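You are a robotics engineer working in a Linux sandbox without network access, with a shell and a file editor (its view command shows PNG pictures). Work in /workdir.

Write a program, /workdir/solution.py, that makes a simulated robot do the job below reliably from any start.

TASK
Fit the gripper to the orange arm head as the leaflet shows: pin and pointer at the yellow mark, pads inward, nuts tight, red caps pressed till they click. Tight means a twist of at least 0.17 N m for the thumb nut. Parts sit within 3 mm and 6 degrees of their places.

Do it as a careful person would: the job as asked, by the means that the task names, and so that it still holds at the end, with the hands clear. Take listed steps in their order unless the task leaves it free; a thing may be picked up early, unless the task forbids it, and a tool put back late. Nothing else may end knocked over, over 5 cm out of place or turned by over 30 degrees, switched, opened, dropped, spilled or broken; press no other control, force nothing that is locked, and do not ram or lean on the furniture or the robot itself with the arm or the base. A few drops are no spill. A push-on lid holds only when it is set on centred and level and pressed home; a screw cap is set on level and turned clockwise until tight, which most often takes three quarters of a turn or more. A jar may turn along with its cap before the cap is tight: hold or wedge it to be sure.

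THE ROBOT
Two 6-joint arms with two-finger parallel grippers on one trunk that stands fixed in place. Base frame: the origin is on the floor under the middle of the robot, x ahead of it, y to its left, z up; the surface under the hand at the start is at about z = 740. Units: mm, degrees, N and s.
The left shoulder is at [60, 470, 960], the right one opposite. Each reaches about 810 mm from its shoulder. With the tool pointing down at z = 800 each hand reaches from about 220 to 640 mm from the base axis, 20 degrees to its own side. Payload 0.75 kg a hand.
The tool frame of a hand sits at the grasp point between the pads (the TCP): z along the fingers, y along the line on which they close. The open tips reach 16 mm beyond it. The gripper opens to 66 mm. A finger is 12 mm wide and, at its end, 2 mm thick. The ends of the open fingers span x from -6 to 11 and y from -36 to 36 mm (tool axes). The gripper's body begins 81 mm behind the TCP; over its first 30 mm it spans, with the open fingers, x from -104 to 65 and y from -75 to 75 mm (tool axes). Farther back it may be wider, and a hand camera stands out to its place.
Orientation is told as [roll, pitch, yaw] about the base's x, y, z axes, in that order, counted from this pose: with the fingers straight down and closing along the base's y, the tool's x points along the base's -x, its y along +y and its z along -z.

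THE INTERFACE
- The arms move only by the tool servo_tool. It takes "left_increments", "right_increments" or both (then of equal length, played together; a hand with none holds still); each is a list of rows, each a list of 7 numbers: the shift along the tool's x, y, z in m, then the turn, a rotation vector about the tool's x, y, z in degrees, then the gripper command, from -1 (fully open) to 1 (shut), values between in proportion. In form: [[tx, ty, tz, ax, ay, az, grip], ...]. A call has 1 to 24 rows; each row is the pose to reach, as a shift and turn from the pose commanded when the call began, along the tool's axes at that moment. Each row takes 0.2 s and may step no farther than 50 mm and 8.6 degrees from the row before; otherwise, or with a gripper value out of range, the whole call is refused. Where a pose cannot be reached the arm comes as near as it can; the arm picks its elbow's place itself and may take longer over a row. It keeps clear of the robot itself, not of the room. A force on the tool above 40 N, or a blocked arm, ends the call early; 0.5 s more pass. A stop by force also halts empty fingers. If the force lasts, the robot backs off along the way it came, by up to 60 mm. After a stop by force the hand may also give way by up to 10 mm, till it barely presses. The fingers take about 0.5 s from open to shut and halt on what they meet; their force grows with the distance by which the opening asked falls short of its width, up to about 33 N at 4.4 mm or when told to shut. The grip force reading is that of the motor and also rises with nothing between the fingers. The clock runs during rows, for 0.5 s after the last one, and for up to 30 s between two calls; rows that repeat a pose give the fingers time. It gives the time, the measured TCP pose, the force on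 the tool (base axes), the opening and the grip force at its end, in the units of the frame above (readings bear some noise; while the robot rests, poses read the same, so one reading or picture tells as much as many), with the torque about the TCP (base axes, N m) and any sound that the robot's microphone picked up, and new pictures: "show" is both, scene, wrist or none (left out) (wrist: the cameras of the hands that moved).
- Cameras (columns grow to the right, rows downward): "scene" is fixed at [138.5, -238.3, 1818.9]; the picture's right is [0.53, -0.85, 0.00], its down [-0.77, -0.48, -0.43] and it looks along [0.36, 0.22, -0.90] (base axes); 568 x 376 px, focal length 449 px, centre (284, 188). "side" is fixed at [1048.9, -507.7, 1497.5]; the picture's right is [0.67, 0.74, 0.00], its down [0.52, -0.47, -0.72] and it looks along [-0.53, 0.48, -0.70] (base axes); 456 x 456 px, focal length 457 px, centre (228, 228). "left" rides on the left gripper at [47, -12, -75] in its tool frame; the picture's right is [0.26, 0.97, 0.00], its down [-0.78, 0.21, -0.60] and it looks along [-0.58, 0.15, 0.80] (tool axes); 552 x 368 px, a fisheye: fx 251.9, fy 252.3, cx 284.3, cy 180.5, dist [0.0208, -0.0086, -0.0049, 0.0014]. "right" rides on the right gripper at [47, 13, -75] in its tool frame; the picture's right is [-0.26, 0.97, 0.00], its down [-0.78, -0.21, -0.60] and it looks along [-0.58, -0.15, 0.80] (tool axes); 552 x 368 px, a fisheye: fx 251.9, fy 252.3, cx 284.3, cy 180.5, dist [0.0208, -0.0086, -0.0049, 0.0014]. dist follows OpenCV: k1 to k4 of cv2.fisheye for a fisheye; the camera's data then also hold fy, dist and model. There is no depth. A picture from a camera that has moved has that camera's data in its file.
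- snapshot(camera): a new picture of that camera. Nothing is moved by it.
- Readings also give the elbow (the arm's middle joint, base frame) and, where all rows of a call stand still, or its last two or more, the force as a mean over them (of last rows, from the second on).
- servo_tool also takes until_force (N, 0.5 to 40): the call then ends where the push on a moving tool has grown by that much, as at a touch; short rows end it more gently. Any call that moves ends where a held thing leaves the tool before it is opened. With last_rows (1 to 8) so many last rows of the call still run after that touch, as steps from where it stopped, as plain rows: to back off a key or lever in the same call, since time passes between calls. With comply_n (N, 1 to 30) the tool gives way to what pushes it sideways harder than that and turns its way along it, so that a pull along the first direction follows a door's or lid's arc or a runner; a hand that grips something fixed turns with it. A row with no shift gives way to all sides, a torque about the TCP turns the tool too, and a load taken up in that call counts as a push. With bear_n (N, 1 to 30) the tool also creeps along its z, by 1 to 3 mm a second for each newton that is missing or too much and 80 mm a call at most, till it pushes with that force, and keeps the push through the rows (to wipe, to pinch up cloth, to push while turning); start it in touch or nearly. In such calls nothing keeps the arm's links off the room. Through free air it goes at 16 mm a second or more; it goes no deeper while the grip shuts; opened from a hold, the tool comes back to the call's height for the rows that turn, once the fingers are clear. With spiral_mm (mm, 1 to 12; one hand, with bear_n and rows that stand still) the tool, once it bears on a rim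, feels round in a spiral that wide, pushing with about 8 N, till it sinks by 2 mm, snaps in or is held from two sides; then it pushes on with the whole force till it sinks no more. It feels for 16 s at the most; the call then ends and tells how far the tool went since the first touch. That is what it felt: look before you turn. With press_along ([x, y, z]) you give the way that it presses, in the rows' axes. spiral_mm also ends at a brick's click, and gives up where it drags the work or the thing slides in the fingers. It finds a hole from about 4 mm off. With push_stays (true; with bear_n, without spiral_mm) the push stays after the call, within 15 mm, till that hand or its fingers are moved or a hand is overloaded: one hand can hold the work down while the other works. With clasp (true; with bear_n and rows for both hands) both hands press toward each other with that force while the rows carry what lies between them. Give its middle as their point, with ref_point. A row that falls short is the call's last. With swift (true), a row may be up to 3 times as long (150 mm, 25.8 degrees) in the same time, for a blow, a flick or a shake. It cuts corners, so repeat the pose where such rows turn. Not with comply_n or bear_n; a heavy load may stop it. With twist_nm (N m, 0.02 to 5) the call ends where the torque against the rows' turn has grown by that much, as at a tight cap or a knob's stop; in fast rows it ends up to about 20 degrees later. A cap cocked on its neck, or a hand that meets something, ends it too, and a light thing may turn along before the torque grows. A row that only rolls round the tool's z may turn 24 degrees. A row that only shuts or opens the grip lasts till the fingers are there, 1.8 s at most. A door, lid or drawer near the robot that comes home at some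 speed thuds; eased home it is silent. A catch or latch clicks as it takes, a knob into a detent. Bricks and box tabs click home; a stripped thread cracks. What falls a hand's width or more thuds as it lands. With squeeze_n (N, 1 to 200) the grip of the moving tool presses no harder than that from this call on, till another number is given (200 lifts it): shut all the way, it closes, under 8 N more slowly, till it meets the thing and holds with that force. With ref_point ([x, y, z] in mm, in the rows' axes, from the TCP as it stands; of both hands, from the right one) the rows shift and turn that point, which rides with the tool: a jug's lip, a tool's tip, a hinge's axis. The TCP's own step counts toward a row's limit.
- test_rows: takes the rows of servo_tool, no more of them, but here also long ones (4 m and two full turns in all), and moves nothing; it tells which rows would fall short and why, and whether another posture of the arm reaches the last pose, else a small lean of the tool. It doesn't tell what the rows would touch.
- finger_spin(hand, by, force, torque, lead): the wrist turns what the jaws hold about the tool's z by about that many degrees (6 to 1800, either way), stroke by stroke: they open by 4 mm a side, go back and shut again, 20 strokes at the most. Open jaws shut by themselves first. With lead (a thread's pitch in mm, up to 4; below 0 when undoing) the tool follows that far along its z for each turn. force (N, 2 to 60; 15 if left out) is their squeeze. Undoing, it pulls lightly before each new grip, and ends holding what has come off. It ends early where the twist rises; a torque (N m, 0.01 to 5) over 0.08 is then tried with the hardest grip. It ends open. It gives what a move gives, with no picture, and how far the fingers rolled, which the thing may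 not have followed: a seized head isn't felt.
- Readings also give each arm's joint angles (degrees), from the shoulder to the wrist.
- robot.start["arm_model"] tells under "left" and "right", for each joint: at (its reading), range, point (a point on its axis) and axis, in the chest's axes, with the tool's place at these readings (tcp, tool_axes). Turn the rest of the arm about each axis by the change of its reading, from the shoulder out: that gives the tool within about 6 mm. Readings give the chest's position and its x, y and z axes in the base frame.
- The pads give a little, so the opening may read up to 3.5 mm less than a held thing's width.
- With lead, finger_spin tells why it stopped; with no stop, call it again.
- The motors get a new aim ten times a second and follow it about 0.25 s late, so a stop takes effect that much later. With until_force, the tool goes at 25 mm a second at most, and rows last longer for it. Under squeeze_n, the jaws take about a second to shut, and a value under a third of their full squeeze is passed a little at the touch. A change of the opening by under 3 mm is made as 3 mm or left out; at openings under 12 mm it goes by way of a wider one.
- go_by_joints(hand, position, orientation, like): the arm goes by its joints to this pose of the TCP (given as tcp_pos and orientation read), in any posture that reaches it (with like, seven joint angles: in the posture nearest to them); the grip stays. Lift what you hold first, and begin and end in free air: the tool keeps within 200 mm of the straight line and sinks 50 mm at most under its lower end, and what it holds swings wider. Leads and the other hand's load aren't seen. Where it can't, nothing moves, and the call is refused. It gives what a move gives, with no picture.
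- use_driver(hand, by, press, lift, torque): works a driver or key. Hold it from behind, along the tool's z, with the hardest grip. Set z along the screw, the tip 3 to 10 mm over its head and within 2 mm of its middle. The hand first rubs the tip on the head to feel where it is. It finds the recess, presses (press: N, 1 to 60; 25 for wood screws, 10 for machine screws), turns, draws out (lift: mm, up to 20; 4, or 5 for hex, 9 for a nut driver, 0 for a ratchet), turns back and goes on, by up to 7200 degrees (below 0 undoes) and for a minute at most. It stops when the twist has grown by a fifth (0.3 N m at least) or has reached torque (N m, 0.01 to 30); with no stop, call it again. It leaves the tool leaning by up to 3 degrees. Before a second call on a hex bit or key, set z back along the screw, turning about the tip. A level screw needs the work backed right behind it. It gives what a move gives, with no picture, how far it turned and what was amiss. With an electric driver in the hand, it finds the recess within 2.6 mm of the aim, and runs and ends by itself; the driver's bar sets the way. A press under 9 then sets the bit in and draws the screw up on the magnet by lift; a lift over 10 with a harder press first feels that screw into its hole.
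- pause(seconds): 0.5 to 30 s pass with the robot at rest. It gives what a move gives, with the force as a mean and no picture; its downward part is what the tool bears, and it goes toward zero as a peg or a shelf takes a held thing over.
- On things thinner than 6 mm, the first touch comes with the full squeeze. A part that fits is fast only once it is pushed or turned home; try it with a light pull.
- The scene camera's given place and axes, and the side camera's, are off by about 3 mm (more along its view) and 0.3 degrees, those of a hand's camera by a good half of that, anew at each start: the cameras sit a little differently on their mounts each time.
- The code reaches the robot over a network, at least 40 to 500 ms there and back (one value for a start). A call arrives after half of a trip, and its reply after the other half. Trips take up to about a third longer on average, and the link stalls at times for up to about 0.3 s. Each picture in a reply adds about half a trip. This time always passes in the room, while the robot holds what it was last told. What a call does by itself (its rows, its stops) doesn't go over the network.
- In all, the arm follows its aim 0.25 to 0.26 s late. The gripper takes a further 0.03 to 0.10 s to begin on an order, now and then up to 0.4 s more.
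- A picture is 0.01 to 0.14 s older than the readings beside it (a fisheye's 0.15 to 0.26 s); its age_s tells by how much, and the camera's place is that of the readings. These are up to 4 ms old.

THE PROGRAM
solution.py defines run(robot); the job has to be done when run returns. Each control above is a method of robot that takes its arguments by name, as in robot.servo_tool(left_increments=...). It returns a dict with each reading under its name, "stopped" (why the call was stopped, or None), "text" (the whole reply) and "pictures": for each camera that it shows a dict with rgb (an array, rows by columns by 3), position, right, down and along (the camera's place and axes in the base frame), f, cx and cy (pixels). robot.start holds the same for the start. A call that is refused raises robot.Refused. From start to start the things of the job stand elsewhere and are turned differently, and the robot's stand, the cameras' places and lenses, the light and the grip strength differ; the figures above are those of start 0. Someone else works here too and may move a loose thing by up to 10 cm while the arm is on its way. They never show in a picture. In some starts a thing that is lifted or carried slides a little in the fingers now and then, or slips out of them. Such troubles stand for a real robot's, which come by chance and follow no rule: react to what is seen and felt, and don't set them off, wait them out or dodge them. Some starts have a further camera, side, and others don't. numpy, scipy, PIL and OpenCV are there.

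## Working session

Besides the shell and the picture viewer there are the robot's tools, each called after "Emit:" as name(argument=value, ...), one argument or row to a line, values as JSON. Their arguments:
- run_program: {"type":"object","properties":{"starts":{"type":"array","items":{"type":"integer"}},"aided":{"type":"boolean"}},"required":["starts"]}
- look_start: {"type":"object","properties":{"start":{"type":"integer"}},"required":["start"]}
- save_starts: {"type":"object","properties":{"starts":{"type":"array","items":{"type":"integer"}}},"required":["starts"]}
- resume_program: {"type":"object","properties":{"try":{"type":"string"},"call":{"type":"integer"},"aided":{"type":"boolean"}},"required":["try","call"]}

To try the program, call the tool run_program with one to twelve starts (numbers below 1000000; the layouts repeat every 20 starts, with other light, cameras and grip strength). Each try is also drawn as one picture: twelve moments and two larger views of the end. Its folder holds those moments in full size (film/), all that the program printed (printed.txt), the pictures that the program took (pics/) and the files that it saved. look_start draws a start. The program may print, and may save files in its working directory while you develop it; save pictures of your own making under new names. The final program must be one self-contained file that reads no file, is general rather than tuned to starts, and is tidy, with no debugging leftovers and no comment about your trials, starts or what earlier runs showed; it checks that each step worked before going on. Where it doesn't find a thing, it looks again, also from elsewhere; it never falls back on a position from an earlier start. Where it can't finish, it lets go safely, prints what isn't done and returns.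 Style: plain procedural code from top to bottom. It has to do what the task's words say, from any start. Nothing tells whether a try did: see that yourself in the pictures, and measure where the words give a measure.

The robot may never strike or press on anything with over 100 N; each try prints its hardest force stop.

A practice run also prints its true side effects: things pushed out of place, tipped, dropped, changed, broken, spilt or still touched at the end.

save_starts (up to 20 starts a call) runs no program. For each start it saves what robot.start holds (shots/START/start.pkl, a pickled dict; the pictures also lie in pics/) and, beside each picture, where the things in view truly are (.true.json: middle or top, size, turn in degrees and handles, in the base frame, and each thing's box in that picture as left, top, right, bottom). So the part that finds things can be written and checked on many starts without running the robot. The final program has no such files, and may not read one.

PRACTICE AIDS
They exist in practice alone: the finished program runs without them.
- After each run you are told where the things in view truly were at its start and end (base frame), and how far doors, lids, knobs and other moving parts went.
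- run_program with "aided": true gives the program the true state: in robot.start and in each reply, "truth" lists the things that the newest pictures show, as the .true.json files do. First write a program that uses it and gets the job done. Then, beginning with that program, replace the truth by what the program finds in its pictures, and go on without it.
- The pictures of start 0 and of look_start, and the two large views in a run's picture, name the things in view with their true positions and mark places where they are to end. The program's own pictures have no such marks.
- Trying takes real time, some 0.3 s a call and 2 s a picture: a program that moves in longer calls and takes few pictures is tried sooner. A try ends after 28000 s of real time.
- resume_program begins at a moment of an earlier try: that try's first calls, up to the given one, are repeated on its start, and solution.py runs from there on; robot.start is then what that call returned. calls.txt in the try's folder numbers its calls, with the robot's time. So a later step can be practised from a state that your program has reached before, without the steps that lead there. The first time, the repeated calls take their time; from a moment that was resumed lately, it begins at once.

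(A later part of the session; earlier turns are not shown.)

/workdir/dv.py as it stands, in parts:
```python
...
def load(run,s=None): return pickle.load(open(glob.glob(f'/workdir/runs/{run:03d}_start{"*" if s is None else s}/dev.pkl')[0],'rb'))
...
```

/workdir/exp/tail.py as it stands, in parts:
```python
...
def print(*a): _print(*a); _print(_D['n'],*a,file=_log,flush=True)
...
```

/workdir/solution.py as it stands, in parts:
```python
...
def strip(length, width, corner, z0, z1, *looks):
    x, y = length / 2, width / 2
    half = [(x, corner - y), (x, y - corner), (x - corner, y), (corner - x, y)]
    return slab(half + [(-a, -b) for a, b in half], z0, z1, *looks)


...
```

```bash
cd /workdir && grep -l "twist_nm" runs/*/solution.py exp/*.py; grep -n "twist_nm" exp/*.py | head; grep -h -i "twist\|torque" runs/01*/printed.txt runs/00*/printed.txt | head -20; cat exp/t11.py | head -40; cat mk.py
```

```text
runs/014_start0/solution.py
runs/015_start0/solution.py
runs/016_start0/solution.py
runs/017_start0/solution.py
runs/018_start0/solution.py
runs/019_start0/solution.py
runs/020_start40/solution.py
runs/020_start41/solution.py
runs/020_start42/solution.py
runs/020_start43/solution.py
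runs/020_start44/solution.py
runs/020_start47/solution.py
runs/020_start50/solution.py
runs/020_start51/solution.py
runs/020_start52/solution.py
runs/020_start53/solution.py
runs/020_start57/solution.py
runs/020_start58/solution.py
runs/021_start60/solution.py
runs/021_start61/solution.py
runs/021_start62/solution.py
runs/021_start63/solution.py
runs/021_start64/solution.py
runs/021_start65/solution.py
runs/021_start67/solution.py
runs/021_start73/solution.py
exp/t6.py
exp/t7.py
exp/t8.py
exp/t9.py
exp/t6.py:22:    r=follow(hand,[backward(hand,within_reach(hand,P@pose((0,0,-1.5),(0,0,-a))@inv(P)@T)) for a in np.arange(4,y-turns[-1],8)],free=False,twist_nm=0.2); print('first',_m(hand),height_above(hand,place))
exp/t6.py:29:        r=follow(hand,path,free=False,twist_nm=0.2); print(i,a,'->',_m(hand),'yaw %.0f'%yaw_of(tool(hand)@DOWN),'t',r['time'],_txt(r)[:100])
exp/t7.py:22:        r=follow(hand,path,free=False,twist_nm=0.2); print(i,a,'->',_m(hand),'yaw %.0f of %.0f'%(yaw_of(tool(hand)@DOWN),turns[0]),'t',r['time']-t0,reading(hand,'grip_force'),_txt(r)[:200])
exp/t8.py:22:        r=follow(hand,path if n<3 else path[:4],free=False,twist_nm=tw); print(i,tw,a,'->',_m(hand),'yaw %.0f of %.0f'%(yaw_of(tool(hand)@DOWN),turns[0]),'t',r['time']-t0,reading(hand,'grip_force'),_txt(r)[:200])
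exp/t9.py:26:        r=follow(hand,p[1:],free=False,twist_nm=tw); y=turns[i0]-yaw_of(tool(hand)@DOWN); b=_m(hand)+' '+_t6(hand)
   [st] stopped in row 2 (right hand): the torque grew by the amount asked; the commanded pose is 
sq 200 tw 0.1 z 18 T6 0.03 -> Mz-0.20 F[-3.6 -3.1 -3.1] w23.0 T6 0.14 turned 2 gf 33.1 (14.0,) stopped in row 2 (right hand): the torque grew by the amount asked; the commanded pose is now the measured one
   [st] stopped in row 3 (right hand): the torque grew by the amount asked; the commanded pose is 
sq 200 tw 0.15 z 18 T6 0.08 -> Mz-0.25 F[-1.4 -0.6 -1.3] w22.7 T6 0.22 turned 16 gf 33.1 (9.0,) stopped in row 3 (right hand): the torque grew by the amount asked; the commanded pose is now the measured one
   [st] stopped in row 5 (right hand): the torque grew by the amount asked; the commanded pose is 
sq 200 tw 0.2 z 18 T6 -0.07 -> Mz-0.11 F[2.4 2.1 3. ] w22.9 T6 0.12 turned 30 gf 32.9 (-1.0,) stopped in row 5 (right hand): the torque grew by the amount asked; the commanded pose is now the measured one
   [st] stopped in row 3 (right hand): the torque grew by the amount asked; the commanded pose is 
sq 200 tw 0.3 z 18 T6 0.01 -> Mz-0.05 F[-1.3 -1.7 -0.4] w22.7 T6 0.06 turned 1 gf 32.5 (-2.0,) stopped in row 3 (right hand): the torque grew by the amount asked; the commanded pose is now the measured one
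   [st] stopped in row 6 (right hand): the torque grew by the amount asked; the commanded pose is 
sq 200 tw 0.3 z 12 T6 -0.07 -> Mz-0.20 F[6.4 5.5 4.4] w22.9 T6 0.16 turned 32 gf 33.1 (-3.0,) stopped in row 6 (right hand): the torque grew by the amount asked; the commanded pose is now the measured one
   [st] stopped in row 3 (right hand): the torque grew by the amount asked; the commanded pose is 
sq 200 tw 0.3 z 7 T6 -0.13 -> Mz-0.26 F[-5.3 -3.9 -1.8] w23.0 T6 0.25 turned 5 gf 32.4 (-5.0,) stopped in row 3 (right hand): the torque grew by the amount asked; the commanded pose is now the measured one
   [st] the twist at the wrist rose to the torque asked for
fingers rolled: 8.0 | strokes: 2 the twist at the wrist rose to the torque asked for
left_torque: [0.02, 0.02, 0.0]
right_torque: [0.06, -0.02, -0.02]

# ---- tolerance experiment
def _xy(hand,place): return (inv(place)@tool(hand)@arms[hand]['load']['pose'])[:3,3]
_lower=_lw
def _peck(hand,place,off,nut=False):
    load=arms[hand]['load']; depth=DEPTH[load['kind']]; aim=pose((*off,0))@place; out=[]
    for h in (5.5,4,3,2):
        now=height_above(hand,place)
        _lower(hand,aim,depth+h if h>5 else min(depth+h,max(now-0.4,depth+1)),True); out.append((tool(hand)@load['pose']-aim)[:2,3])
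    z0=height_above(hand,place)
    z=_lower(hand,aim,depth-5); e=(tool(hand)@load['pose']-place)[:2,3]
    z2=z
    if z>depth-3 and not nut: z2=_lower(hand,aim,depth-5,False,2)
    e2=(tool(hand)@load['pose']-place)[:2,3]
    txt='PECK %s off %s trims %s z0 %.1f z %.1f %.1f xy %s %s'%(load['kind'],np.round(off,1),np.round(norm(out,axis=1),2),z0-depth,z-depth,z2-depth,e.round(1),e2.round(1))
    if nut:
        here=tool(hand)@load['pose']; axis=upright(*here[:2,3],place[2,3],yaw_of(place))
        T=tool(hand); A=pose(axis[:3,3]); poses=[A@pose((0,0,-a*PITCH/360-1),(0,0,-a))@inv(A)@T for a in range(8,41,8)]
        follow(hand,[backward(hand,within_reach(hand,T,603)) for T in poses],False,3)
        z3=height_above(hand,place); e3=(tool(hand)@load['pose']-place)[:2,3]; t1=_tr('nut',place)
        glide(hand,raised(tool(hand),5),2,free=False); z4=height_above(hand,place); t2=_tr('nut',place)
        txt+=' turned z %.1f xy %s pulled z %.1f | %s | %s'%(z3-depth,e3.round(1),z4-depth,t1,t2)
        if z4<z3+2.5: glide(hand,raised(tool(hand),-1),2,free=False)
        T=tool(hand); poses=[A@pose((0,0,0),(0,0,a))@inv(A)@T for a in range(8,57,8)]
        follow(hand,[backward(hand,within_reach(hand,T,603)) for T in poses],False)
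        glide(hand,raised(tool(hand),6),2,free=False); txt+=' undone z %.1f'%(height_above(hand,place)-depth)
    _say(txt); return z2<depth-3
def _get(kind,seat):
    world["detours"]=0
    while True:
        part, move = choose(kind, seat)
        hand, place = move["hand"], move["end"] @ inv(move["grasp"]["tool"])
        take(part, move)
        if move["spot"] is None: return hand,inv(world['head'])@place
        set_down(hand, place); world["detours"] += 1
def _test(kind,seat):
    hand,seat=_get(kind,seat); place=align(hand,seat)
    d=(tool(hand)@arms[hand]['mount']-place)[:2,3]; u=-d/norm(d); v=np.array([-u[1],u[0]]); _say('DIR',u.round(2),'lean',arms[hand]['load']['lean'],hand)
    offs=[(0,0),(1,0),(-1,0),(0,1),(0,-1),(1.8,0),(-1.8,0),(0,1.8),(0,-1.8)] if kind!='nut' else [(3,0),(0,2.2),(-1.5,0),(0,-1),(0,0)]
    for a,b in offs:
import sys,pickle,zlib,base64,glob
D=pickle.load(open(glob.glob(f'/workdir/runs/{int(sys.argv[1]):03d}_start{sys.argv[2]}/dev.pkl')[0],'rb'))
n,b=D['states'][int(sys.argv[3])]; print('states at',[s[0] for s in D['states']],'-> call',n)
if b[:1]==b'\x80': b=zlib.compress(b)
open('/workdir/exp/blob.py','w').write('_BLOB=%r; _N0=%d\n'%(base64.b64encode(b).decode(),n))
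```

```bash
cd /workdir && grep -n "twist_nm" -B12 -A8 runs/021_start60/solution.py | sed -n 1,60p | cut -c1-170; python - <<'E'
import re,glob
for f in sorted(glob.glob('runs/02[01]_*/log.txt')):
    out=[];cur=''
    for l in open(f):
        if 'longest_stroke left' in l: cur=l.split('longest_stroke')[1].strip()
        elif 'longest_stroke right' in l: cur+=' '+l.split('longest_stroke')[1].strip()+': '
        elif ' turn ' in l and cur: cur+='<'+' '.join(l.split()[2:5])+' '+' '.join(l.split()[-3:-1])+'> '
        elif '[st]' in l and cur: cur+='[st%s]'%l.split('row ')[1][:2]
        elif ('Trying' in l or '====' in l) and cur: out.append(cur+(l.strip()[:50] if 'Trying' in l else '')); cur=''
    if out: print(f[5:16]); [print('   ',o[:900]) for o in out]
E
```

```text
1354-    place, left, held = head @ seat, (nut - seat)[2, 3], 0
1355-    way = yaws[len(yaws) // 2::-1]
1356-    glide(hand, tool_at(place[:3, 3] + [0, 0, 12 + left], way[0], lean), 5)
1357-    while held < 2 and left > -4:
1358-        poses = [tool_at(place[:3, 3] + [0, 0, 12 + max(left, 0)], yaw, lean) for yaw in way]
1359-        follow(hand, [backward(hand, T) for T in poses])
1360-        settle(hand, poses[-1], within=1.5, tries=1)
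1361-        grip(hand, 0, 3)
1362-        if abs(reading(hand, "grip_width") - 23) > 3:
1363-            grip(hand, 34, 2)
1364-            raise Trouble("the fingers missed the nut")
1365-        tried = 16 if left < 1 else 0
1366:        stopped = tried and turn(hand, place, np.linspace(0, tried, 12)[1:], twist_nm=TIGHT)["stopped"]
1367-        held = held + 1 if "torque" in str(stopped) else 0
1368-        count = 2 if held else len(yaws) - 1 - tried // 8
1369-        turn(hand, place, 8 * np.arange(1, count + 1))
1370-        grip(hand, 34, 2)
1371-        left -= (tried + 8 * count) * PITCH / 360
1372-        way = yaws[count + tried // 8::-1]
1373-    glide(hand, raised(tool(hand), 40), 6)
1374-    score, nut, _ = locate(hand, "nut", seat, (0, 3.5, 7))
020_start40
    left 40 lean 31 right 136 lean 31: 349 Trying again: the nut is not on its stud
    left 40 lean 31 right 136 lean 31: 352 Trying again: the nut is not on its stud
020_start42
    left 40 lean 31 right 136 lean 31: 335 Trying again: the nut is not on its stud
    left 40 lean 31 right 136 lean 31: 338 Trying again: the nut is not on its stud
020_start43
    left 128 lean 16 right 136 lean 31: 275 Trying again: the nut is not on its stud
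    left 128 lean 16 right 136 lean 31: 278 Trying again: the nut is not on its stud
020_start47
    left 16 lean 38 right 176 lean 0: <176 Mz0.08 w22.8 888 y57> <176 Mz0.08 w22.8 887 y-119> <176 Mz0.06 w23.0 886 y65> <176 Mz0.03 w23.2 886 y-110> <176 Mz0.05 w23.2 885 y75> <176 Mz0.06 w23.2 885 y-100> <176 Mz0.09 w22.8 884 y88> <176 Mz0.05 w22.8 883 y-88> <176 Mz0.08 w23.0 883 y95> <16 Mz0.06 w23.2 883 y79> <160 Mz0.09 w23.2 882 y-81> <16 Mz0.08 w23.2 882 y-96> <160 Mz0.07 w23.2 882 y105> <16 Mz0.10 w23.2 882 y90> <160 Mz0.09 w23.1 881 y-69> <16 Mz0.12 w22.8 881 y-83> <160 Mz0.38 w23.2 881 y-111> <16 Mz0.28 w22.8 881 y-111> <160 Mz0.40 w23.1 881 y-112> <16 Mz0.15 w23.0 881 y-113> <160 Mz0.42 w23.0 881 y-114> <16 Mz0.13 w23.0 881 y-114> <160 Mz0.42 w23.0 881 y-115> <16 Mz0.13 w23.0 881 y-115> <160 Mz0.41 w23.0 881 y-116> <16 Mz0.20 w23.0 881 y-117> <160 Mz0.36 w23.0 881 y-117> 396 Trying again: the nut is not tight
    left 16 lean 38 right 176 lean 0: <16 Mz0.22 w23.1 881 y-118> <160 Mz0.35 w23.0 881 y-118> [st4 ]<16 Mz-0.21 w23.2 881 y-118> <16 Mz0.13 w23.0 881 y-118> <16 Mz0.21 w23.2 881 y-119> <160 Mz0.27 w22.8 881 y-119> [st4 ]<16 Mz-0.16 w23.1 881 y-119> <16 Mz0.22 w23.1 881 y-119> <16 Mz0.17 w23.2 881 y-120> <160 Mz0.28 w23.0 881 y-120> [st3 ]<16 Mz-0.19 w23.0 881 y-120> <16 Mz0.19 w23.2 881 y-121> [st4 ]<16 Mz-0.03 w23.1 881 y-121> <16 Mz0.17 w23.1 881 y-121> 
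    left 120 lean 24 right 40 lean 31: <120 Mz0.10 w22.8 888 y-117> <120 Mz0.10 w22.8 887 y123> <120 Mz0.06 w22.8 887 y3> <120 Mz0.06 w22.8 887 y-116> <120 Mz0.06 w22.8 886 y124> <120 Mz0.08 w22.8 886 y4> <120 Mz0.12 w22.8 885 y-116> <120 Mz0.09 w22.8 885 y125> <120 Mz0.07 w22.8 885 y4> <120 Mz0.06 w22.8 884 y-116> <120 Mz0.05 w22.8 884 y124> <120 Mz0.09 w22.8 883 y4> <120 Mz0.11 w22.8 883 y-116> <120 Mz0.05 w22.8 882 y124> <120 Mz0.07 w22.8 882 y4> <16 Mz0.13 w22.8 882 y-12> <104 Mz0.08 w22.8 882 y-115> <16 Mz0.09 w22.8 882 y-131> <104 Mz0.09 w22.8 881 y125> <16 Mz0.09 w22.8 881 y109> <104 Mz0.35 w23.2 881 y13> <16 Mz0.21 w23.0 881 y12> <104 Mz0.39 w23.0 881 y11> <16 Mz0.15 w23.2 881 y9> <104 Mz0.41 w23.0 881 y8> <16 Mz0.25 w23.2 881 y7> <104 Mz0.32 w23.0 881 y6> [st4 ]<16 Mz-0.21 w23.0 881 y6> <16 Mz0.28 w23.2 881 y5> <16 Mz0.29 w23.2 881 y4> <104 Mz0.19 w23.0 881 y3> [st4 ]<16 Mz0.04 w22.
020_start51
    left 128 lean 16 right 64 lean 38: <128 Mz0.08 w22.7 888 y116> <128 Mz0.07 w23.0 887 y-12> <128 Mz0.09 w23.0 887 y-141> <128 Mz0.08 w22.7 887 y90> <128 Mz0.11 w23.0 886 y-37> <128 Mz0.12 w23.0 886 y-165> <128 Mz0.06 w22.7 885 y61> <128 Mz0.08 w22.7 885 y-65> <128 Mz0.10 w23.0 884 y167> <128 Mz0.09 w23.0 884 y38> <128 Mz0.08 w22.7 883 y-91> <128 Mz0.08 w23.0 883 y143> <128 Mz0.10 w23.0 883 y15> <128 Mz0.09 w23.0 882 y-116> <128 Mz0.11 w22.7 882 y118> <128 Mz0.11 w23.0 881 y-10> <16 Mz0.06 w23.0 881 y-28> <112 Mz0.28 w23.0 881 y-102> [st3 ]<16 Mz-0.22 w23.0 881 y-102> <16 Mz0.27 w22.7 881 y-102> <16 Mz0.21 w22.7 881 y-102> <112 Mz0.31 w23.0 881 y-103> [st5 ]<16 Mz-0.24 w23.0 881 y-103> <16 Mz0.39 w22.7 881 y-103> <16 Mz0.18 w23.0 881 y-104> <112 Mz0.33 w23.0 881 y-104> <16 Mz0.21 w23.0 881 y-105> <112 Mz0.36 w23.4 881 y-106> <16 Mz0.22 w23.0 881 y-106> <112 Mz0.38 w23.0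 881 y-107> [st3 ]<1
    left 176 lean 0 right -8 lean 0: <176 Mz0.11 w22.7 888 y-73> <176 Mz0.08 w23.0 887 y111> <176 Mz0.10 w23.0 886 y-65> <176 Mz0.08 w23.0 886 y120> <176 Mz0.11 w23.0 885 y-55> <176 Mz0.07 w22.7 885 y131> <176 Mz0.05 w22.7 884 y-46> <176 Mz0.12 w22.7 883 y138> <176 Mz0.06 w23.0 883 y-39> <16 Mz0.13 w23.0 883 y-54> <160 Mz0.08 w23.0 882 y146> <16 Mz0.09 w23.0 882 y131> <160 Mz0.12 w23.0 882 y-28> <16 Mz0.15 w23.0 882 y-43> <160 Mz0.10 w23.0 881 y157> <16 Mz0.24 w22.7 881 y143> <160 Mz0.30 w23.0 881 y124> [st7 ]<16 Mz-0.29 w22.7 881 y124> <16 Mz0.24 w23.0 881 y124> <16 Mz0.49 w23.0 881 y123> [st16]<160 Mz-0.06 w0.0 881 y122> [st7 ]<16 Mz-0.11 w22.7 881 y122> <16 Mz0.36 w23.4 881 y122> [st11]<16 Mz-0.03 w23.0 881 y121> <16 Mz0.29 w23.0 881 y121> 
```

```bash
cd /workdir && grep -n "longest_stroke right" -A4 runs/022_start81/log.txt | head -6 | cut -c1-150; cat > mk2.py <<'E'
import sys,pickle,zlib,base64,glob
D=pickle.load(open(glob.glob(f'/workdir/runs/{int(sys.argv[1]):03d}_start{sys.argv[2]}/dev.pkl')[0],'rb'))
v=D['views'][int(sys.argv[3])]; w,a=pickle.loads(zlib.decompress(D['states'][0][1])); w2,a=pickle.loads(v['state']); w.update(w2); w.setdefault('fallen',set())
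for p in w['loose']: p.setdefault('ground','table')
print('call',v['call'])
open('/workdir/exp/blob.py','w').write('_BLOB=%r; _N0=%d\n'%(base64.b64encode(zlib.compress(pickle.dumps((w,a)))).decode(),v['call']))
E
sed -n 1,5p runs/022_start81/calls.txt | cut -c1-150
```

```text
128: 273 longest_stroke right 136 lean 31
129- 276 measure_head f0.77 [ 0.5  0.1 -0.2 -0.   0.4  0.2]
130- 276 locate v57 0.84 [-0.1  0.1  7. ] e [0.84 0.83 0.31] c [0.89 0.89 0.73] TRUE 490 -40 888 y-176 t0
131- 282 turn 136 Mz0.07 w22.8 TRUE 490 -40 888 y52 t0
132- 288 turn 136 Mz0.05 w22.8 TRUE 490 -40 887 y-88 t0
--
1 1.7 s go_by_joints
2 3.2 s go_by_joints
3 3.4 s snapshot
4 8.5 s servo_tool
5 9.6 s servo_tool
```

```bash
cd /workdir && ls && wc -l src/*.py exp/*.py && cat b.sh && cat src/a_geometry.py
```

```text
__pycache__
an1.py
b.sh
c1.py
c2.py
c3.py
c4.py
c5.py
dev.py
drops.pkl
dv.py
e1.py
e1.txt
e2.py
e3.py
e4.py
e5.py
e6.py
e7.py
e8.py
exp
g1.py
g10.py
g2.py
g3.py
g4.py
g5.py
g6.py
g7.py
g8.py
g9.py
geo.py
head.pkl
headposes.pkl
heads.pkl
inhand.pkl
j1.py
j2.py
j3.py
j4.py
k1.py
k2.py
k3.py
l1.py
lib.py
m1.py
m1a.txt
m1b.txt
m2.py
m3.py
mk.py
mk2.py
mont.py
o1.py
p1.py
p2.py
p3.py
p4.py
p5.py
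pics
plot.py
q1.py
q2.py
q3.py
q4.py
q5.py
r1.py
runs
s1.py
s2.py
s3.py
s4.py
shots
solution.py
src
src_022
start0
sub.py
v1.py
v2.py
v3.py
v4.py
v5.py
v6.py
view
   123 src/a_geometry.py
   228 src/b_shapes.py
   330 src/c_vision.py
   352 src/d_motion.py
   206 src/e_plan.py
   462 src/f_job.py
     1 exp/blob.py
    23 exp/e1.py
    28 exp/e2.py
    19 exp/e3.py
    25 exp/e4.py
     0 exp/full.py
    71 exp/lib0.py
     6 exp/t1.py
     7 exp/t10.py
    64 exp/t11.py
    57 exp/t12.py
    12 exp/t2.py
     5 exp/t3.py
    10 exp/t4.py
    12 exp/t5.py
    33 exp/t6.py
    37 exp/t7.py
    32 exp/t8.py
    32 exp/t9.py
    90 exp/tail.py
  2265 total
#!/bin/bash
cd /workdir; cat src/*.py > lib.py; if [ -n "$1" ]; then cat lib.py exp/tail.py exp/blob.py exp/$1.py > solution.py; else cp lib.py solution.py; fi; python -m py_compile solution.py
"""Fit the gripper kit to the orange arm head, in the order of the leaflet.

Units are mm, degrees and N. A pose is a 4 x 4 matrix. The parts are found with the scene camera and measured with the
hand cameras, by fitting models of their shapes to the pictures. Each arm is first calibrated on the head's flange.
"""
import itertools
import re

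import cv2
import numpy as np
from scipy.optimize import least_squares
from scipy.sparse import csr_matrix
from scipy.sparse.csgraph import dijkstra
from scipy.spatial import ConvexHull
from scipy.spatial.transform import Rotation

inv, norm = np.linalg.inv, np.linalg.norm


class Trouble(Exception):
    """A step did not work."""


# ---------------------------------------------------------------- poses and the arms' geometry

def pose(shift=(0, 0, 0), turn=(0, 0, 0)):
    T = np.eye(4)
    T[:3, :3] = cv2.Rodrigues(np.radians(np.array(turn, float)))[0]
    T[:3, 3] = shift
    return T


def twist(T):
    """The shift and the turn of a pose, as six numbers."""
    return np.r_[T[:3, 3], Rotation.from_matrix(T[:3, :3]).as_rotvec(degrees=True)]


def upright(x, y, z, yaw=0.0):
    return pose((x, y, z), (0, 0, yaw))


def raised(T, height):
    return pose((0, 0, height)) @ T


def carried(T, points):
    return np.asarray(points, float) @ T[:3, :3].T + T[:3, 3]


def yaw_of(T):
    return np.degrees(np.arctan2(T[1, 0] - T[0, 1], T[0, 0] + T[1, 1]))


def tilt_of(T):
    return np.degrees(np.arccos(np.clip(T[2, 2], -1, 1)))


HANDS = ("left", "right")
SIDE = {"left": 1, "right": -1}
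UPPER_ARM, FOREARM, HAND_LENGTH = np.hypot(59.5, 300), 300.05, 199.8
ELBOW_BEND = np.degrees(np.arctan2(59.5, 300))
JOINT_LOW = np.array([-168, -98, 9, -167, 7, -167])  # the joints' ranges, less what their readings may be off
JOINT_HIGH = np.array([168, 68, 170, 167, 118, 167])
DOWN = pose(turn=(0, 180, 0))
TIP = pose((5, 0, 15.5))  # the point between the fingertips, in the tool frame
OFF_CENTRE = -0.8  # where the fingers meet, along the tool's y


def shoulder(hand):
    return np.array([60, 470 * SIDE[hand], 960.0])


def links(hand, q):
    """The frames of the six joints and of the tool at these joint angles."""
    s = -SIDE[hand]
    frames = [pose(shoulder(hand), (0, 0, s * q[0]))]
    for shift, turn in (((0, 0, 0), (0, q[1], 0)), ((59.5, 0, 300), (0, q[2], 0)), ((0, 0, FOREARM), (0, 0, s * q[3])),
                        ((0, 0, 0), (0, q[4], 0)), ((0, 0, 0), (0, 0, s * q[5])), ((0, 0, HAND_LENGTH), (0, 0, 0))):
        frames.append(frames[-1] @ pose(shift, turn))
    return frames


def forward(hand, q):
    return links(hand, q)[-1]


def jacobian(hand, q, point=None):
    """How a point of the tool shifts (mm) and the tool turns (degrees), in base axes, for a degree of each joint."""
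    frames, s = links(hand, q), -SIDE[hand]
    point = frames[-1][:3, 3] if point is None else point
    axes = np.array([s * F[:3, 2] if i in (0, 3, 5) else F[:3, 1] for i, F in enumerate(frames[:6])])
    return np.c_[np.radians(np.cross(axes, [point - F[:3, 3] for F in frames[:6]])), axes].T


def difference(goal, T):
    """The shift and the turn, in base axes, that take T to the goal."""
    return np.r_[goal[:3, 3] - T[:3, 3], twist(goal @ inv(T))[3:]]


def wrist_reach(hand, T):
    """The way from the shoulder to the wrist for this tool pose, or for each of a stack of poses."""
    return T[..., :3, 3] - HAND_LENGTH * T[..., :3, 2] - shoulder(hand)


def backward(hand, T):
    """The joint angles for this tool pose, or for each of a stack of poses."""
    s, (x, y, z) = -SIDE[hand], wrist_reach(hand, T).T
    bend = np.arccos(np.minimum((x * x + y * y + z * z - UPPER_ARM ** 2 - FOREARM ** 2) / (2 * UPPER_ARM * FOREARM), 1))
    heading = np.arctan2(y, x)
    rise = np.arctan2(np.hypot(x, y), z) - np.arctan2(FOREARM * np.sin(bend), UPPER_ARM + FOREARM * np.cos(bend))
    ch, sh, cp, sp = np.cos(heading), np.sin(heading), np.cos(rise + bend), np.sin(rise + bend)
    forearm = np.array([[ch * cp, sh * cp, -sp], [-sh, ch, 0 * sh], [ch * sp, sh * sp, cp]])
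    M = np.einsum("ij...,...jk->ik...", forearm, T[..., :3, :3])
    q = [s * heading, rise, bend, s * np.arctan2(M[1, 2], M[0, 2]), np.arccos(np.clip(M[2, 2], -1, 1)),
         s * np.arctan2(M[2, 1], -M[2, 0])]
    return np.degrees(q).T + [0, -ELBOW_BEND, ELBOW_BEND, 0, 0, 0]


def tool_at(point, yaw=0.0, lean=0.0):
    """The tool pose with the fingertips at this point, leant about the closing line so that they point towards yaw."""
    return pose(point, (0, 0, yaw)) @ pose(turn=(0, -lean, 0)) @ DOWN @ inv(TIP)
```

```bash
cd /workdir && cat src/f_job.py
```

```text
# ---------------------------------------------------------------- measuring close by

def measure_head(view, seat, others=()):
    """The head's pose as this view shows it, surest near this seat."""
    head = world["head"]
    return fit_edges(view, head_model(), head, (2, 2, 1.5, 0.4, 0.4, 0.5), (6, 4, 3, 2, 1.5, 1), others, head @ seat)[1]


def locate(view, kind, near, heights=(0,)):
    """Look for a part at about this pose on the head, or at one of these heights straight above it.

    Gives how well it shows, its pose on the head, and the head's pose.
    """
    model, options = MODELS[kind], []
    head = measure_head(view, near, placed(model, world["head"] @ near))
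    solids, spread = placed(head_model(), head), (0.25, 0.25, 3) if len(heights) > 1 else (2, 2, 0.2)
    for height in heights:
        found, T, _ = fit_edges(view, model, head @ raised(near, height), (*spread, 0.3, 0.3, 1), (5, 3, 2, 1.5, 1), solids)
        colours = match_colours(view, model, T, 0.5, solids, ground=None)[0]
        score = found * min(colours / 0.55, 1) * (1 if height == heights[0] else 0.9)
        options.append((score, inv(head) @ T, head))
    return max(options, key=lambda option: option[0])


def inspect(hand, kind, seat, heights):
    """Look at a seat from where the hand is and, till the part shows clearly there, from other places. Gives as locate."""
    best = locate(look(hand), kind, seat, heights)
    if best[0] < 0.68:
        for stand in vantages(hand, kind, world["head"] @ seat, 50 + SIZES[kind], obstacles())[:3]:
            best = max(best, locate(look_from(hand, stand), kind, seat, heights), key=lambda option: option[0])
            if best[0] >= 0.68:
                break
    return best


def holding(hand):
    load = arms[hand]["load"]
    return load is not None and abs(reading(hand, "grip_width") - load["width"] + 1) < 4.5


def measure_load(hand, view):
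    """Measure where the held part sits between the fingers. It counts as having slid only where that fits clearly better."""
    load = arms[hand]["load"]
    if not holding(hand):
        raise Trouble(f"the {load['kind']} is not between the fingers")
    model, T, tip = MODELS[load["kind"]], view["tool"] @ load["pose"], view["tool"] @ TIP
    best = fit_edges(view, model, T, (1, 1, 1, 0.2, 0.2, 0.3), (4, 3, 2, 1.5, 1, 1), pivot=tip)[:2]
    slides = [(0, 0, 0), (0, 4, 0), (0, 8, 0), (0, -4, 0), (-4, 0, 0), (4, 0, 0), (4, 4, 0), (0, 0, 10), (0, 0, -10)]
    fits = [fit_edges(view, model, tip @ pose((x, 0, z), (0, turn, 0)) @ inv(tip) @ T, (3, 1, 3, 1, 6, 1), (5, 3, 2, 1.5, 1), pivot=tip)[:2]
            for x, z, turn in slides]
    slid = max(fits, key=lambda fit: fit[0])
    found, T = slid if slid[0] > best[0] + 0.14 else best
    load["pose"] = inv(view["tool"]) @ T
    return found


# ---------------------------------------------------------------- taking a part and setting it down

def examine(hand, part):
    """Look at a part that may have fallen over from several sides, to tell how it rests."""
    kind, solids = part["kind"], obstacles(part)
    views = [look_from(hand, stand) for stand in vantages(hand, kind, part["pose"], 50, solids)[:3]]
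    if views:
        score, T = tell_rest(views[::-1], kind, middle_of(kind, part["pose"]), solids, part["ground"])
        if score > 0.55:
            part["pose"] = T


def choose(kind, seat):
    """The part of this kind that is easiest to fit, freshly seen from close by, and its next move."""
    for part in world["loose"]:
        part["fresh"] = False
    for attempt in range(7):
        search(kind, 1, 8)
        if not known(kind):
            break
        options = [(part, plan(part, seat)) for part in known(kind)]
        part, move = min(options, key=lambda option: option[1]["cost"] - 1.5 * option[0]["fresh"] - 5 * option[0]["sure"])
        hand = move["hand"]
        stands = vantages(hand, kind, part["pose"], 75 + 0.7 * SIZES[kind], obstacles(part))
        near = part["fresh"] and norm(tool(hand)[:3, 3] - part["pose"][:3, 3]) < 250
        if stands and part["ground"] == "table" and not near:
            note_parts(look_from(hand, stands[attempt // 2 % len(stands)]))
            continue
        if kind in world["fallen"] and kind in FALLEN and part["ground"]:
            examine(hand, part)
            move = plan(part, seat)
        if np.isfinite(move["cost"]):
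            return part, move
        part["sure"] -= 0.2
        raise Trouble(f"no hand can take and fit the {kind}")
    raise Trouble(f"the {kind} was not found")


def take(part, move):
    """Measure the part from just above, grip it and lift it."""
    hand, grasp, kind, solids = move["hand"], move["grasp"], part["kind"], obstacles(part)
    part["pose"], opening = move["start"] @ inv(grasp["tool"]), max(gap(grasp, part["ground"]), grasp["width"] + 4)
    shape = hand_points(max(opening, 32))
    height = next((height for height in (26, 40, 54) if clearance(raised(move["start"], height - 4), shape, solids) > 6), 66)
    grip(hand, max(opening, 32), 1)
    travel(hand, within_reach(hand, raised(move["start"], height)))
    settle(hand, within_reach(hand, raised(move["start"], height)), within=2, tries=2)
    if part["ground"]:
        score, T = measure_part(look(hand), kind, part["pose"], solids, part["ground"])
    else:
        score, T, head = locate(look(hand), kind, inv(world["head"]) @ part["pose"])
        T = head @ T
    if score < 0.55 or norm(middle_of(kind, T) - middle_of(kind, part["pose"])) > 14 or abs(difference(T, part["pose"])[5]) > 15:
        part["sure"] -= 0.3
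        raise Trouble(f"the {kind} is not where it was seen")
    part["pose"], stand = T, T @ grasp["tool"]
    settle(hand, within_reach(hand, raised(stand, height - 4)), within=1, tries=3)
    grip(hand, opening, 1)
    glide(hand, stand, 4, free=False)
    if (tool(hand) - stand)[2, 3] < 7:
        settle(hand, stand, within=1.1, tries=3)
    if (tool(hand) - stand)[2, 3] > 4:
        glide(hand, raised(stand, height))
        raise Trouble(f"the fingers did not get down to the {kind}")
    grip(hand, 0, 4)
    held = inv(tool(hand)) @ T
    held[1, 3] = inv(grasp["tool"])[1, 3] + OFF_CENTRE
    arms[hand]["load"] = dict(grasp, kind=kind, pose=pose(held[:3, 3], twist(inv(grasp["tool"]))[3:]))
    if not holding(hand):
        let_go(hand, part["ground"])
        world["fallen"].add(kind)
        raise Trouble(f"the fingers missed the {kind}")
    world["loose"] = [other for other in world["loose"] if other is not part]
    glide(hand, raised(stand, 30 if part["ground"] else DEPTH[kind] + 12), 6)
    measure_load(hand, look(hand))


def height_above(hand, place):
    return (tool(hand) @ arms[hand]["load"]["pose"] - place)[2, 3]


def lower(hand, place, height, push=None):
    """Take the held part to this height above its place, and push down there. Gives the height that it has got to.

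    The arm only moves up or down. The wrist, which has the least friction, makes up for what the part is off to the side.
    Without a push, the move is taken to end in free air.
    """
    start, level = tool(hand), [0, 1, 5]
    held = start @ arms[hand]["load"]["pose"]
    miss, J = difference(raised(place, height), held), jacobian(hand, joints(hand), held[:3, 3])[:, 3:]
    trim = 0.7 * np.linalg.solve(J[level].T @ J[level] + 0.4 * np.eye(3), J[level].T @ miss[level])
    path = [q + np.r_[0, 0, 0, trim] for q in straight(hand, start, raised(start, miss[2] - J[2] @ trim), 2.0)]
    forces = list(np.linspace(0, push, 4 + int(push / 4))) if push else []
    follow(hand, path + path[-1:] * len(forces), push is None, [0] * len(path) + forces)
    if not holding(hand):
        raise Trouble(f"the {arms[hand]['load']['kind']} has left the fingers")
    return height_above(hand, place)


def let_go(hand, ground=None):
    """Open the fingers a little and draw them back."""
    load = arms[hand]["load"]
    grip(hand, max(gap(load, ground), load["width"] + 2.5), 3)
    arms[hand]["load"] = None
    glide(hand, raised(tool(hand) @ pose((0, 0, -40)), 8), 6)


def set_down(hand, place, ground):
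    """Set the held part down at this pose, on the table or on the flange, and see that it stays so."""
    load, solids = arms[hand]["load"], obstacles()
    travel(hand, raised(place, 20) @ inv(load["pose"]))
    measure_load(hand, look(hand))
    settle(hand, raised(place, 14) @ inv(load["pose"]), load["pose"], 1.5, 2)
    lower(hand, place, 6)
    if lower(hand, place, -1, 1.5) > 6:
        lower(hand, place, 40, 0)
        raise Trouble(f"something is in the way of the {load['kind']}")
    let_go(hand, ground)
    score, T = measure_part(look(hand), load["kind"], place, solids, ground)
    world["loose"].append(dict(kind=load["kind"], pose=T if score > 0.55 else place, ground=ground, sure=0.75))
    if score <= 0.55:
        world["fallen"].add(load["kind"])


def put_aside(hand):
    """Set the held part down on a free spot, upright if it can be."""
    load, solids = arms[hand]["load"], obstacles()
    kind, grasp = load["kind"], dict(load, tool=inv(load["pose"]))
    for rests, height in itertools.product(([np.eye(4)], FALLEN.get(kind, [])), (0, 2.5, 5)):
        options = [(*best_stand(hand, kind, dict(place, pose=raised(place["pose"], height)), grasp, solids), place["ground"])
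                   for place in free_places(kind, rests, solids)]
        cost, stand, ground = min(options, key=lambda option: option[0], default=(np.inf, None, None))
        if np.isfinite(cost):
            return set_down(hand, raised(stand @ load["pose"], -height), ground)
    raise Trouble(f"there is no place to set the {kind} down")


# ---------------------------------------------------------------- fitting a part

def sight_seat(hand, seat):
    """Measure the held part and the head in one picture. Gives the seat's pose."""
    load, view = arms[hand]["load"], look(hand)
    measure_load(hand, view)
    held = view["tool"] @ load["pose"]
    place = measure_head(view, seat, placed(MODELS[load["kind"]], held)) @ seat
    if load["kind"] in ROUND:
        load["pose"] = load["pose"] @ pose(turn=(0, 0, yaw_of(inv(held) @ place)))
    return place


def align(hand, seat):
    """Hold the part just above its seat, by sight. Gives the seat's pose as seen from there."""
    load = arms[hand]["load"]
    place, height = world["head"] @ seat, DEPTH[load["kind"]] + HOVER
    for _ in range(4):
        stand = place @ inv(load["pose"])
        if norm(wrist_reach(hand, raised(stand, height))) > 603 or clearance(stand, hand_points(load["width"] - 2), head_solids()) < -2.5:
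            raise Trouble(f"the {load['kind']} cannot be fitted as it is held")
        if off_centre(hand, place) > 8:
            travel(hand, raised(stand, height + 8))
        settle(hand, raised(stand, height), load["pose"], 1.8, 3)
        place = sight_seat(hand, seat)
        miss = twist(inv(raised(place, height)) @ tool(hand) @ load["pose"])
        if norm(miss[:2]) < 4 and norm(miss[3:]) < 2:
            settle(hand, raised(place, height - 1) @ inv(load["pose"]), load["pose"], 1.6, 2)
            return place
    raise Trouble(f"the {load['kind']} does not come to rest over its seat")


def off_centre(hand, place):
    return norm((tool(hand) @ arms[hand]["load"]["pose"] - place)[:2, 3])


def enter(hand, place):
    """Lower the held part onto its seat and push lightly. Tells whether it has gone in; a nut, whether its thread has taken."""
    kind = arms[hand]["load"]["kind"]
    depth = DEPTH[kind]
    for _ in range(3):
        lower(hand, place, min(height_above(hand, place) - 0.5, depth + 3))
        if off_centre(hand, place) < 1 or height_above(hand, place) < depth + 2:
            break
    height = lower(hand, place, depth - 2, 2.5)
    if kind == "nut":
        return off_centre(hand, place) < 1.7 and start_thread(hand, place)
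    if height > depth - 4.5:
        height = lower(hand, place, height - 1.5, 4)
    return height < depth - 4 and off_centre(hand, place) < 3.5


def slide_home(hand, place):
    """Take a part that has gone in down to its seat, pushing a little harder where it sticks. Tells whether it got there."""
    height, push = height_above(hand, place), 2
    while height > 1.5 and push < 9 and off_centre(hand, place) < 4.5:
        before, height = height, lower(hand, place, max(height - 9, -1), push)
        push += 2 * (before - height < 1.5)
    return lower(hand, place, height, 0) < 4 and off_centre(hand, place) < 4.5


def press_home(hand, place):
    """Press the held cap down, ever harder, then ease off. Tells whether it clicked."""
    for force in (6, 12, 16, 21, 27):
        if not world["clicked"]:
            lower(hand, place, height_above(hand, place) - 1, force)
    lower(hand, place, height_above(hand, place), 0)
    return world["clicked"]


def insert(hand, seat):
    """Put the held part into its seat; a nut only onto its stud. Where it lands on the rim, lift it and try again nearby."""
    kind, world["clicked"] = arms[hand]["load"]["kind"], False
    for aim in [(0, 0)] * 3 + [(1, 0), (-1, 0), (0, 1), (0, -1), (0, 0), (-1.6, -1), (1.6, 1), (1.6, -1), (-1.6, 1)]:
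        place = pose((*aim, 0)) @ align(hand, seat)
        if enter(hand, place):
            if kind == "nut" or (press_home if kind == "cap" else slide_home)(hand, place):
                return
        lower(hand, tool(hand) @ arms[hand]["load"]["pose"], DEPTH[kind] + HOVER - height_above(hand, place), 0)
    raise Trouble(f"the {kind} does not go into its seat")


# ---------------------------------------------------------------- turning a nut
# The tool leans, so it swings round the stud's axis, stroke by stroke. Once the nut is tight, the fingers slip on it.

PITCH = 1.25
TIGHT = 0.18  # N m, over what the strokes on the running nut take


def turn(hand, place, angle, push=0.0):
    """Swing the tool clockwise round the stud, following the thread. Gives the twist that it holds at the end."""
    T, axis = tool(hand), pose(place[:3, 3])
    poses = [axis @ pose((0, 0, -step * PITCH / 360), (0, 0, -step)) @ inv(axis) @ T for step in range(8, angle + 1, 8)]
    follow(hand, [backward(hand, within_reach(hand, T, 603)) for T in poses], False, push)
    return reading(hand, "torque")[2]


def start_thread(hand, place):
    """Give the held nut its first turn, and try it with a light pull. Tells whether it stays on its stud."""
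    turn(hand, place, FIRST_TURN, 2)
    start = tool(hand)
    glide(hand, raised(start, 4), 2, free=False, push=-3)
    if (tool(hand) - start)[2, 3] > 2.5 and holding(hand):
        return False
    glide(hand, start, free=False)
    return True


def longest_stroke(hand, place):
    """The tool's yaws and its lean for the longest clockwise stroke that this hand can make on a nut."""
    heading = np.degrees(np.arctan2(*(place[:3, 3] - shoulder(hand))[1::-1]))
    solids, shape, best = obstacles(), hand_points(34), ([], 0)
    for lean in (0, 8, 16, 24, 31, 38):
        yaws = []
        for yaw in np.arange(heading + 88, heading - 89, -8):
            T = tool_at(place[:3, 3] + [0, 0, 12], yaw, lean)
            yaws = yaws + [yaw] if strain(hand, raised(T, DEPTH["nut"])) < 6 and clearance(T, shape, solids) > 1.5 else []
            if len(yaws) > len(best[0]) + 2 * (lean > 16):
                best = (yaws, lean)
    return best


def tighten(seat):
    """Screw down the nut that stands on this stud till it takes the twist asked for."""
    strokes = {hand: longest_stroke(hand, world["head"] @ seat) for hand in HANDS}
    hand = max(HANDS, key=lambda hand: len(strokes[hand][0]))
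    yaws, lean = strokes[hand]
    if len(yaws) < 4:
        raise Trouble("no hand can turn the nut")
    above = tool_at((world["head"] @ seat)[:3, 3] + [0, 0, 48], yaws[len(yaws) // 2], lean)
    grip(hand, 34, 1)
    travel(hand, above)
    score, nut, head = locate(look(hand), "nut", seat, (7, 3.5, 0))
    place, left = (head, np.clip((nut - seat)[2, 3], 0, 8)) if score > 0.55 else (world["head"], 7)
    place, way, twists, tight = place @ seat, yaws[len(yaws) // 2::-1], [], 0
    glide(hand, tool_at(place[:3, 3] + [0, 0, 12 + left], way[0], lean), 5)
    while tight < 2 and left > -4:
        poses = [tool_at(place[:3, 3] + [0, 0, 12 + max(left, 0)], yaw, lean) for yaw in way]
        follow(hand, [backward(hand, T) for T in poses])
        settle(hand, poses[-1], within=1.5, tries=2)
        grip(hand, 0, 3)
        if abs(reading(hand, "grip_width") - 23) > 3:
            break
        twists.append(turn(hand, place, 8 * (len(yaws) - 1)))
        tight += left < 2.5 and twists[-1] > TIGHT + min(np.median(twists), 0.1)
        grip(hand, 34, 2)
        left, way = left - 8 * (len(yaws) - 1) * PITCH / 360, yaws[::-1]
    grip(hand, 34, 1)
    glide(hand, raised(tool(hand), 40), 6)
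    score, nut, _ = inspect(hand, "nut", seat, (0, 3.5, 7))
    if not tight or score < 0.55 or (nut - seat)[2, 3] > 2:
        raise Trouble("the nut is not tight")


# ---------------------------------------------------------------- the job

def check_seat(hand, kind, seat):
    """See that the part which this hand has just left sits in its seat; a nut only on its stud."""
    score, T, _ = inspect(hand, kind, seat, (7, 3.5) if kind == "nut" else np.arange(0, DEPTH[kind] + 2, 4))
    if score < 0.55:
        recover(hand, kind)
        raise Trouble(f"the {kind} does not show in its seat")
    if kind != "nut" and norm((T - seat)[:3, 3]) > 3.5 or kind == "cap" and not world["clicked"]:
        world["loose"].append(dict(kind=kind, pose=world["head"] @ T, ground=None, sure=1.0))
        raise Trouble(f"the {kind} is not down in its seat")


def bring(kind, seat):
    """Take a part of this kind to its seat, by way of other places if need be."""
    for world["detours"] in range(6):
        part, move = choose(kind, seat)
        hand, place = move["hand"], move["end"] @ inv(move["grasp"]["tool"])
        world["tried"].append((hand, move["grasp"]["lean"]))
        take(part, move)
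        if move["ground"]:
            set_down(hand, place, move["ground"])
            world["tried"].pop()
            continue
        try:
            insert(hand, inv(world["head"]) @ place)
        except Trouble:
            if holding(hand) or off_centre(hand, place) > 10:
                raise
        let_go(hand)
        return check_seat(hand, kind, seat)
    raise Trouble(f"the {kind} does not get to its seat")


def free_hands():
    """After a step that did not work: set down what the hands still hold, and look for what they have lost."""
    for hand in HANDS:
        load = arms[hand]["load"]
        if holding(hand):
            put_aside(hand)
        elif load:
            arms[hand]["load"] = None
            recover(hand, load["kind"])


def persist(step, *arguments, tries=3):
    """Do a step, and do it again where it does not work."""
    for attempt in range(1, tries + 1):
        try:
            free_hands()
            return step(*arguments)
        except (Trouble, world["robot"].Refused) as trouble:
            if attempt == tries:
                raise Trouble(trouble)
            print(f"Trying again: {trouble}")


def begin(robot):
    world.update(robot=robot, reading=robot.start, greens={}, head=None, fitted=[], loose=[], fallen=set(), walls=[],
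                 searches=1, clicked=False)
    for hand in HANDS:
        mount = pose((47.15, -12.5 * SIDE[hand], -75.4), twist(inv(read_pose(hand)) @ camera_pose(robot.start["pictures"][hand]))[3:])
        arms[hand] = {"given mount": mount, "mount": mount, "offsets": np.zeros(6), "load": None, "opening": 66.0}
    for hand in HANDS:
        take_over(hand)


def survey():
    """Find the head, calibrate both arms on it, and map the table and the parts."""
    views = [look("scene")]
    score, head = find_head(views[0])
    for hand in HANDS:
        if score < 0.5:
            score, head = best_of([(score, head)] + [find_head(view) for view in overview(hand, 1)])
    if score < 0.5:
        raise Trouble("the arm head was not found")
    world.update(head=head, sightings=[], calibration=np.r_[head[:3, 3], yaw_of(head), np.zeros(24)])
    world["first guess"] = world["calibration"].copy()
    for hand in HANDS:
        calibrate(hand)
        views += overview(hand, 0)
    world["table"], world["walls"] = map_table(views, head_solids())
    for view in views[1:]:
        note_parts(view)


def fit_part(kind, seat):
    world["tried"] = []
    persist(bring, kind, seat, tries=7)
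    if kind == "nut":
        persist(tighten, seat)
    world["fitted"].append((kind, seat))


def withdraw(hand):
    """Set down what this hand holds, and take it to its rest."""
    if holding(hand):
        put_aside(hand)
    arms[hand]["load"] = None
    park(hand)


def run(robot):
    begin(robot)
    try:
        persist(survey)
        for kind, seat in STEPS:
            fit_part(kind, seat)
    except Trouble as trouble:
        print(f"Not done: {', '.join(kinds_left())} ({trouble})")
    for hand in HANDS:
        try:
            withdraw(hand)
        except (Trouble, robot.Refused) as trouble:
            print(f"The {hand} hand is not at its rest ({trouble})")
```

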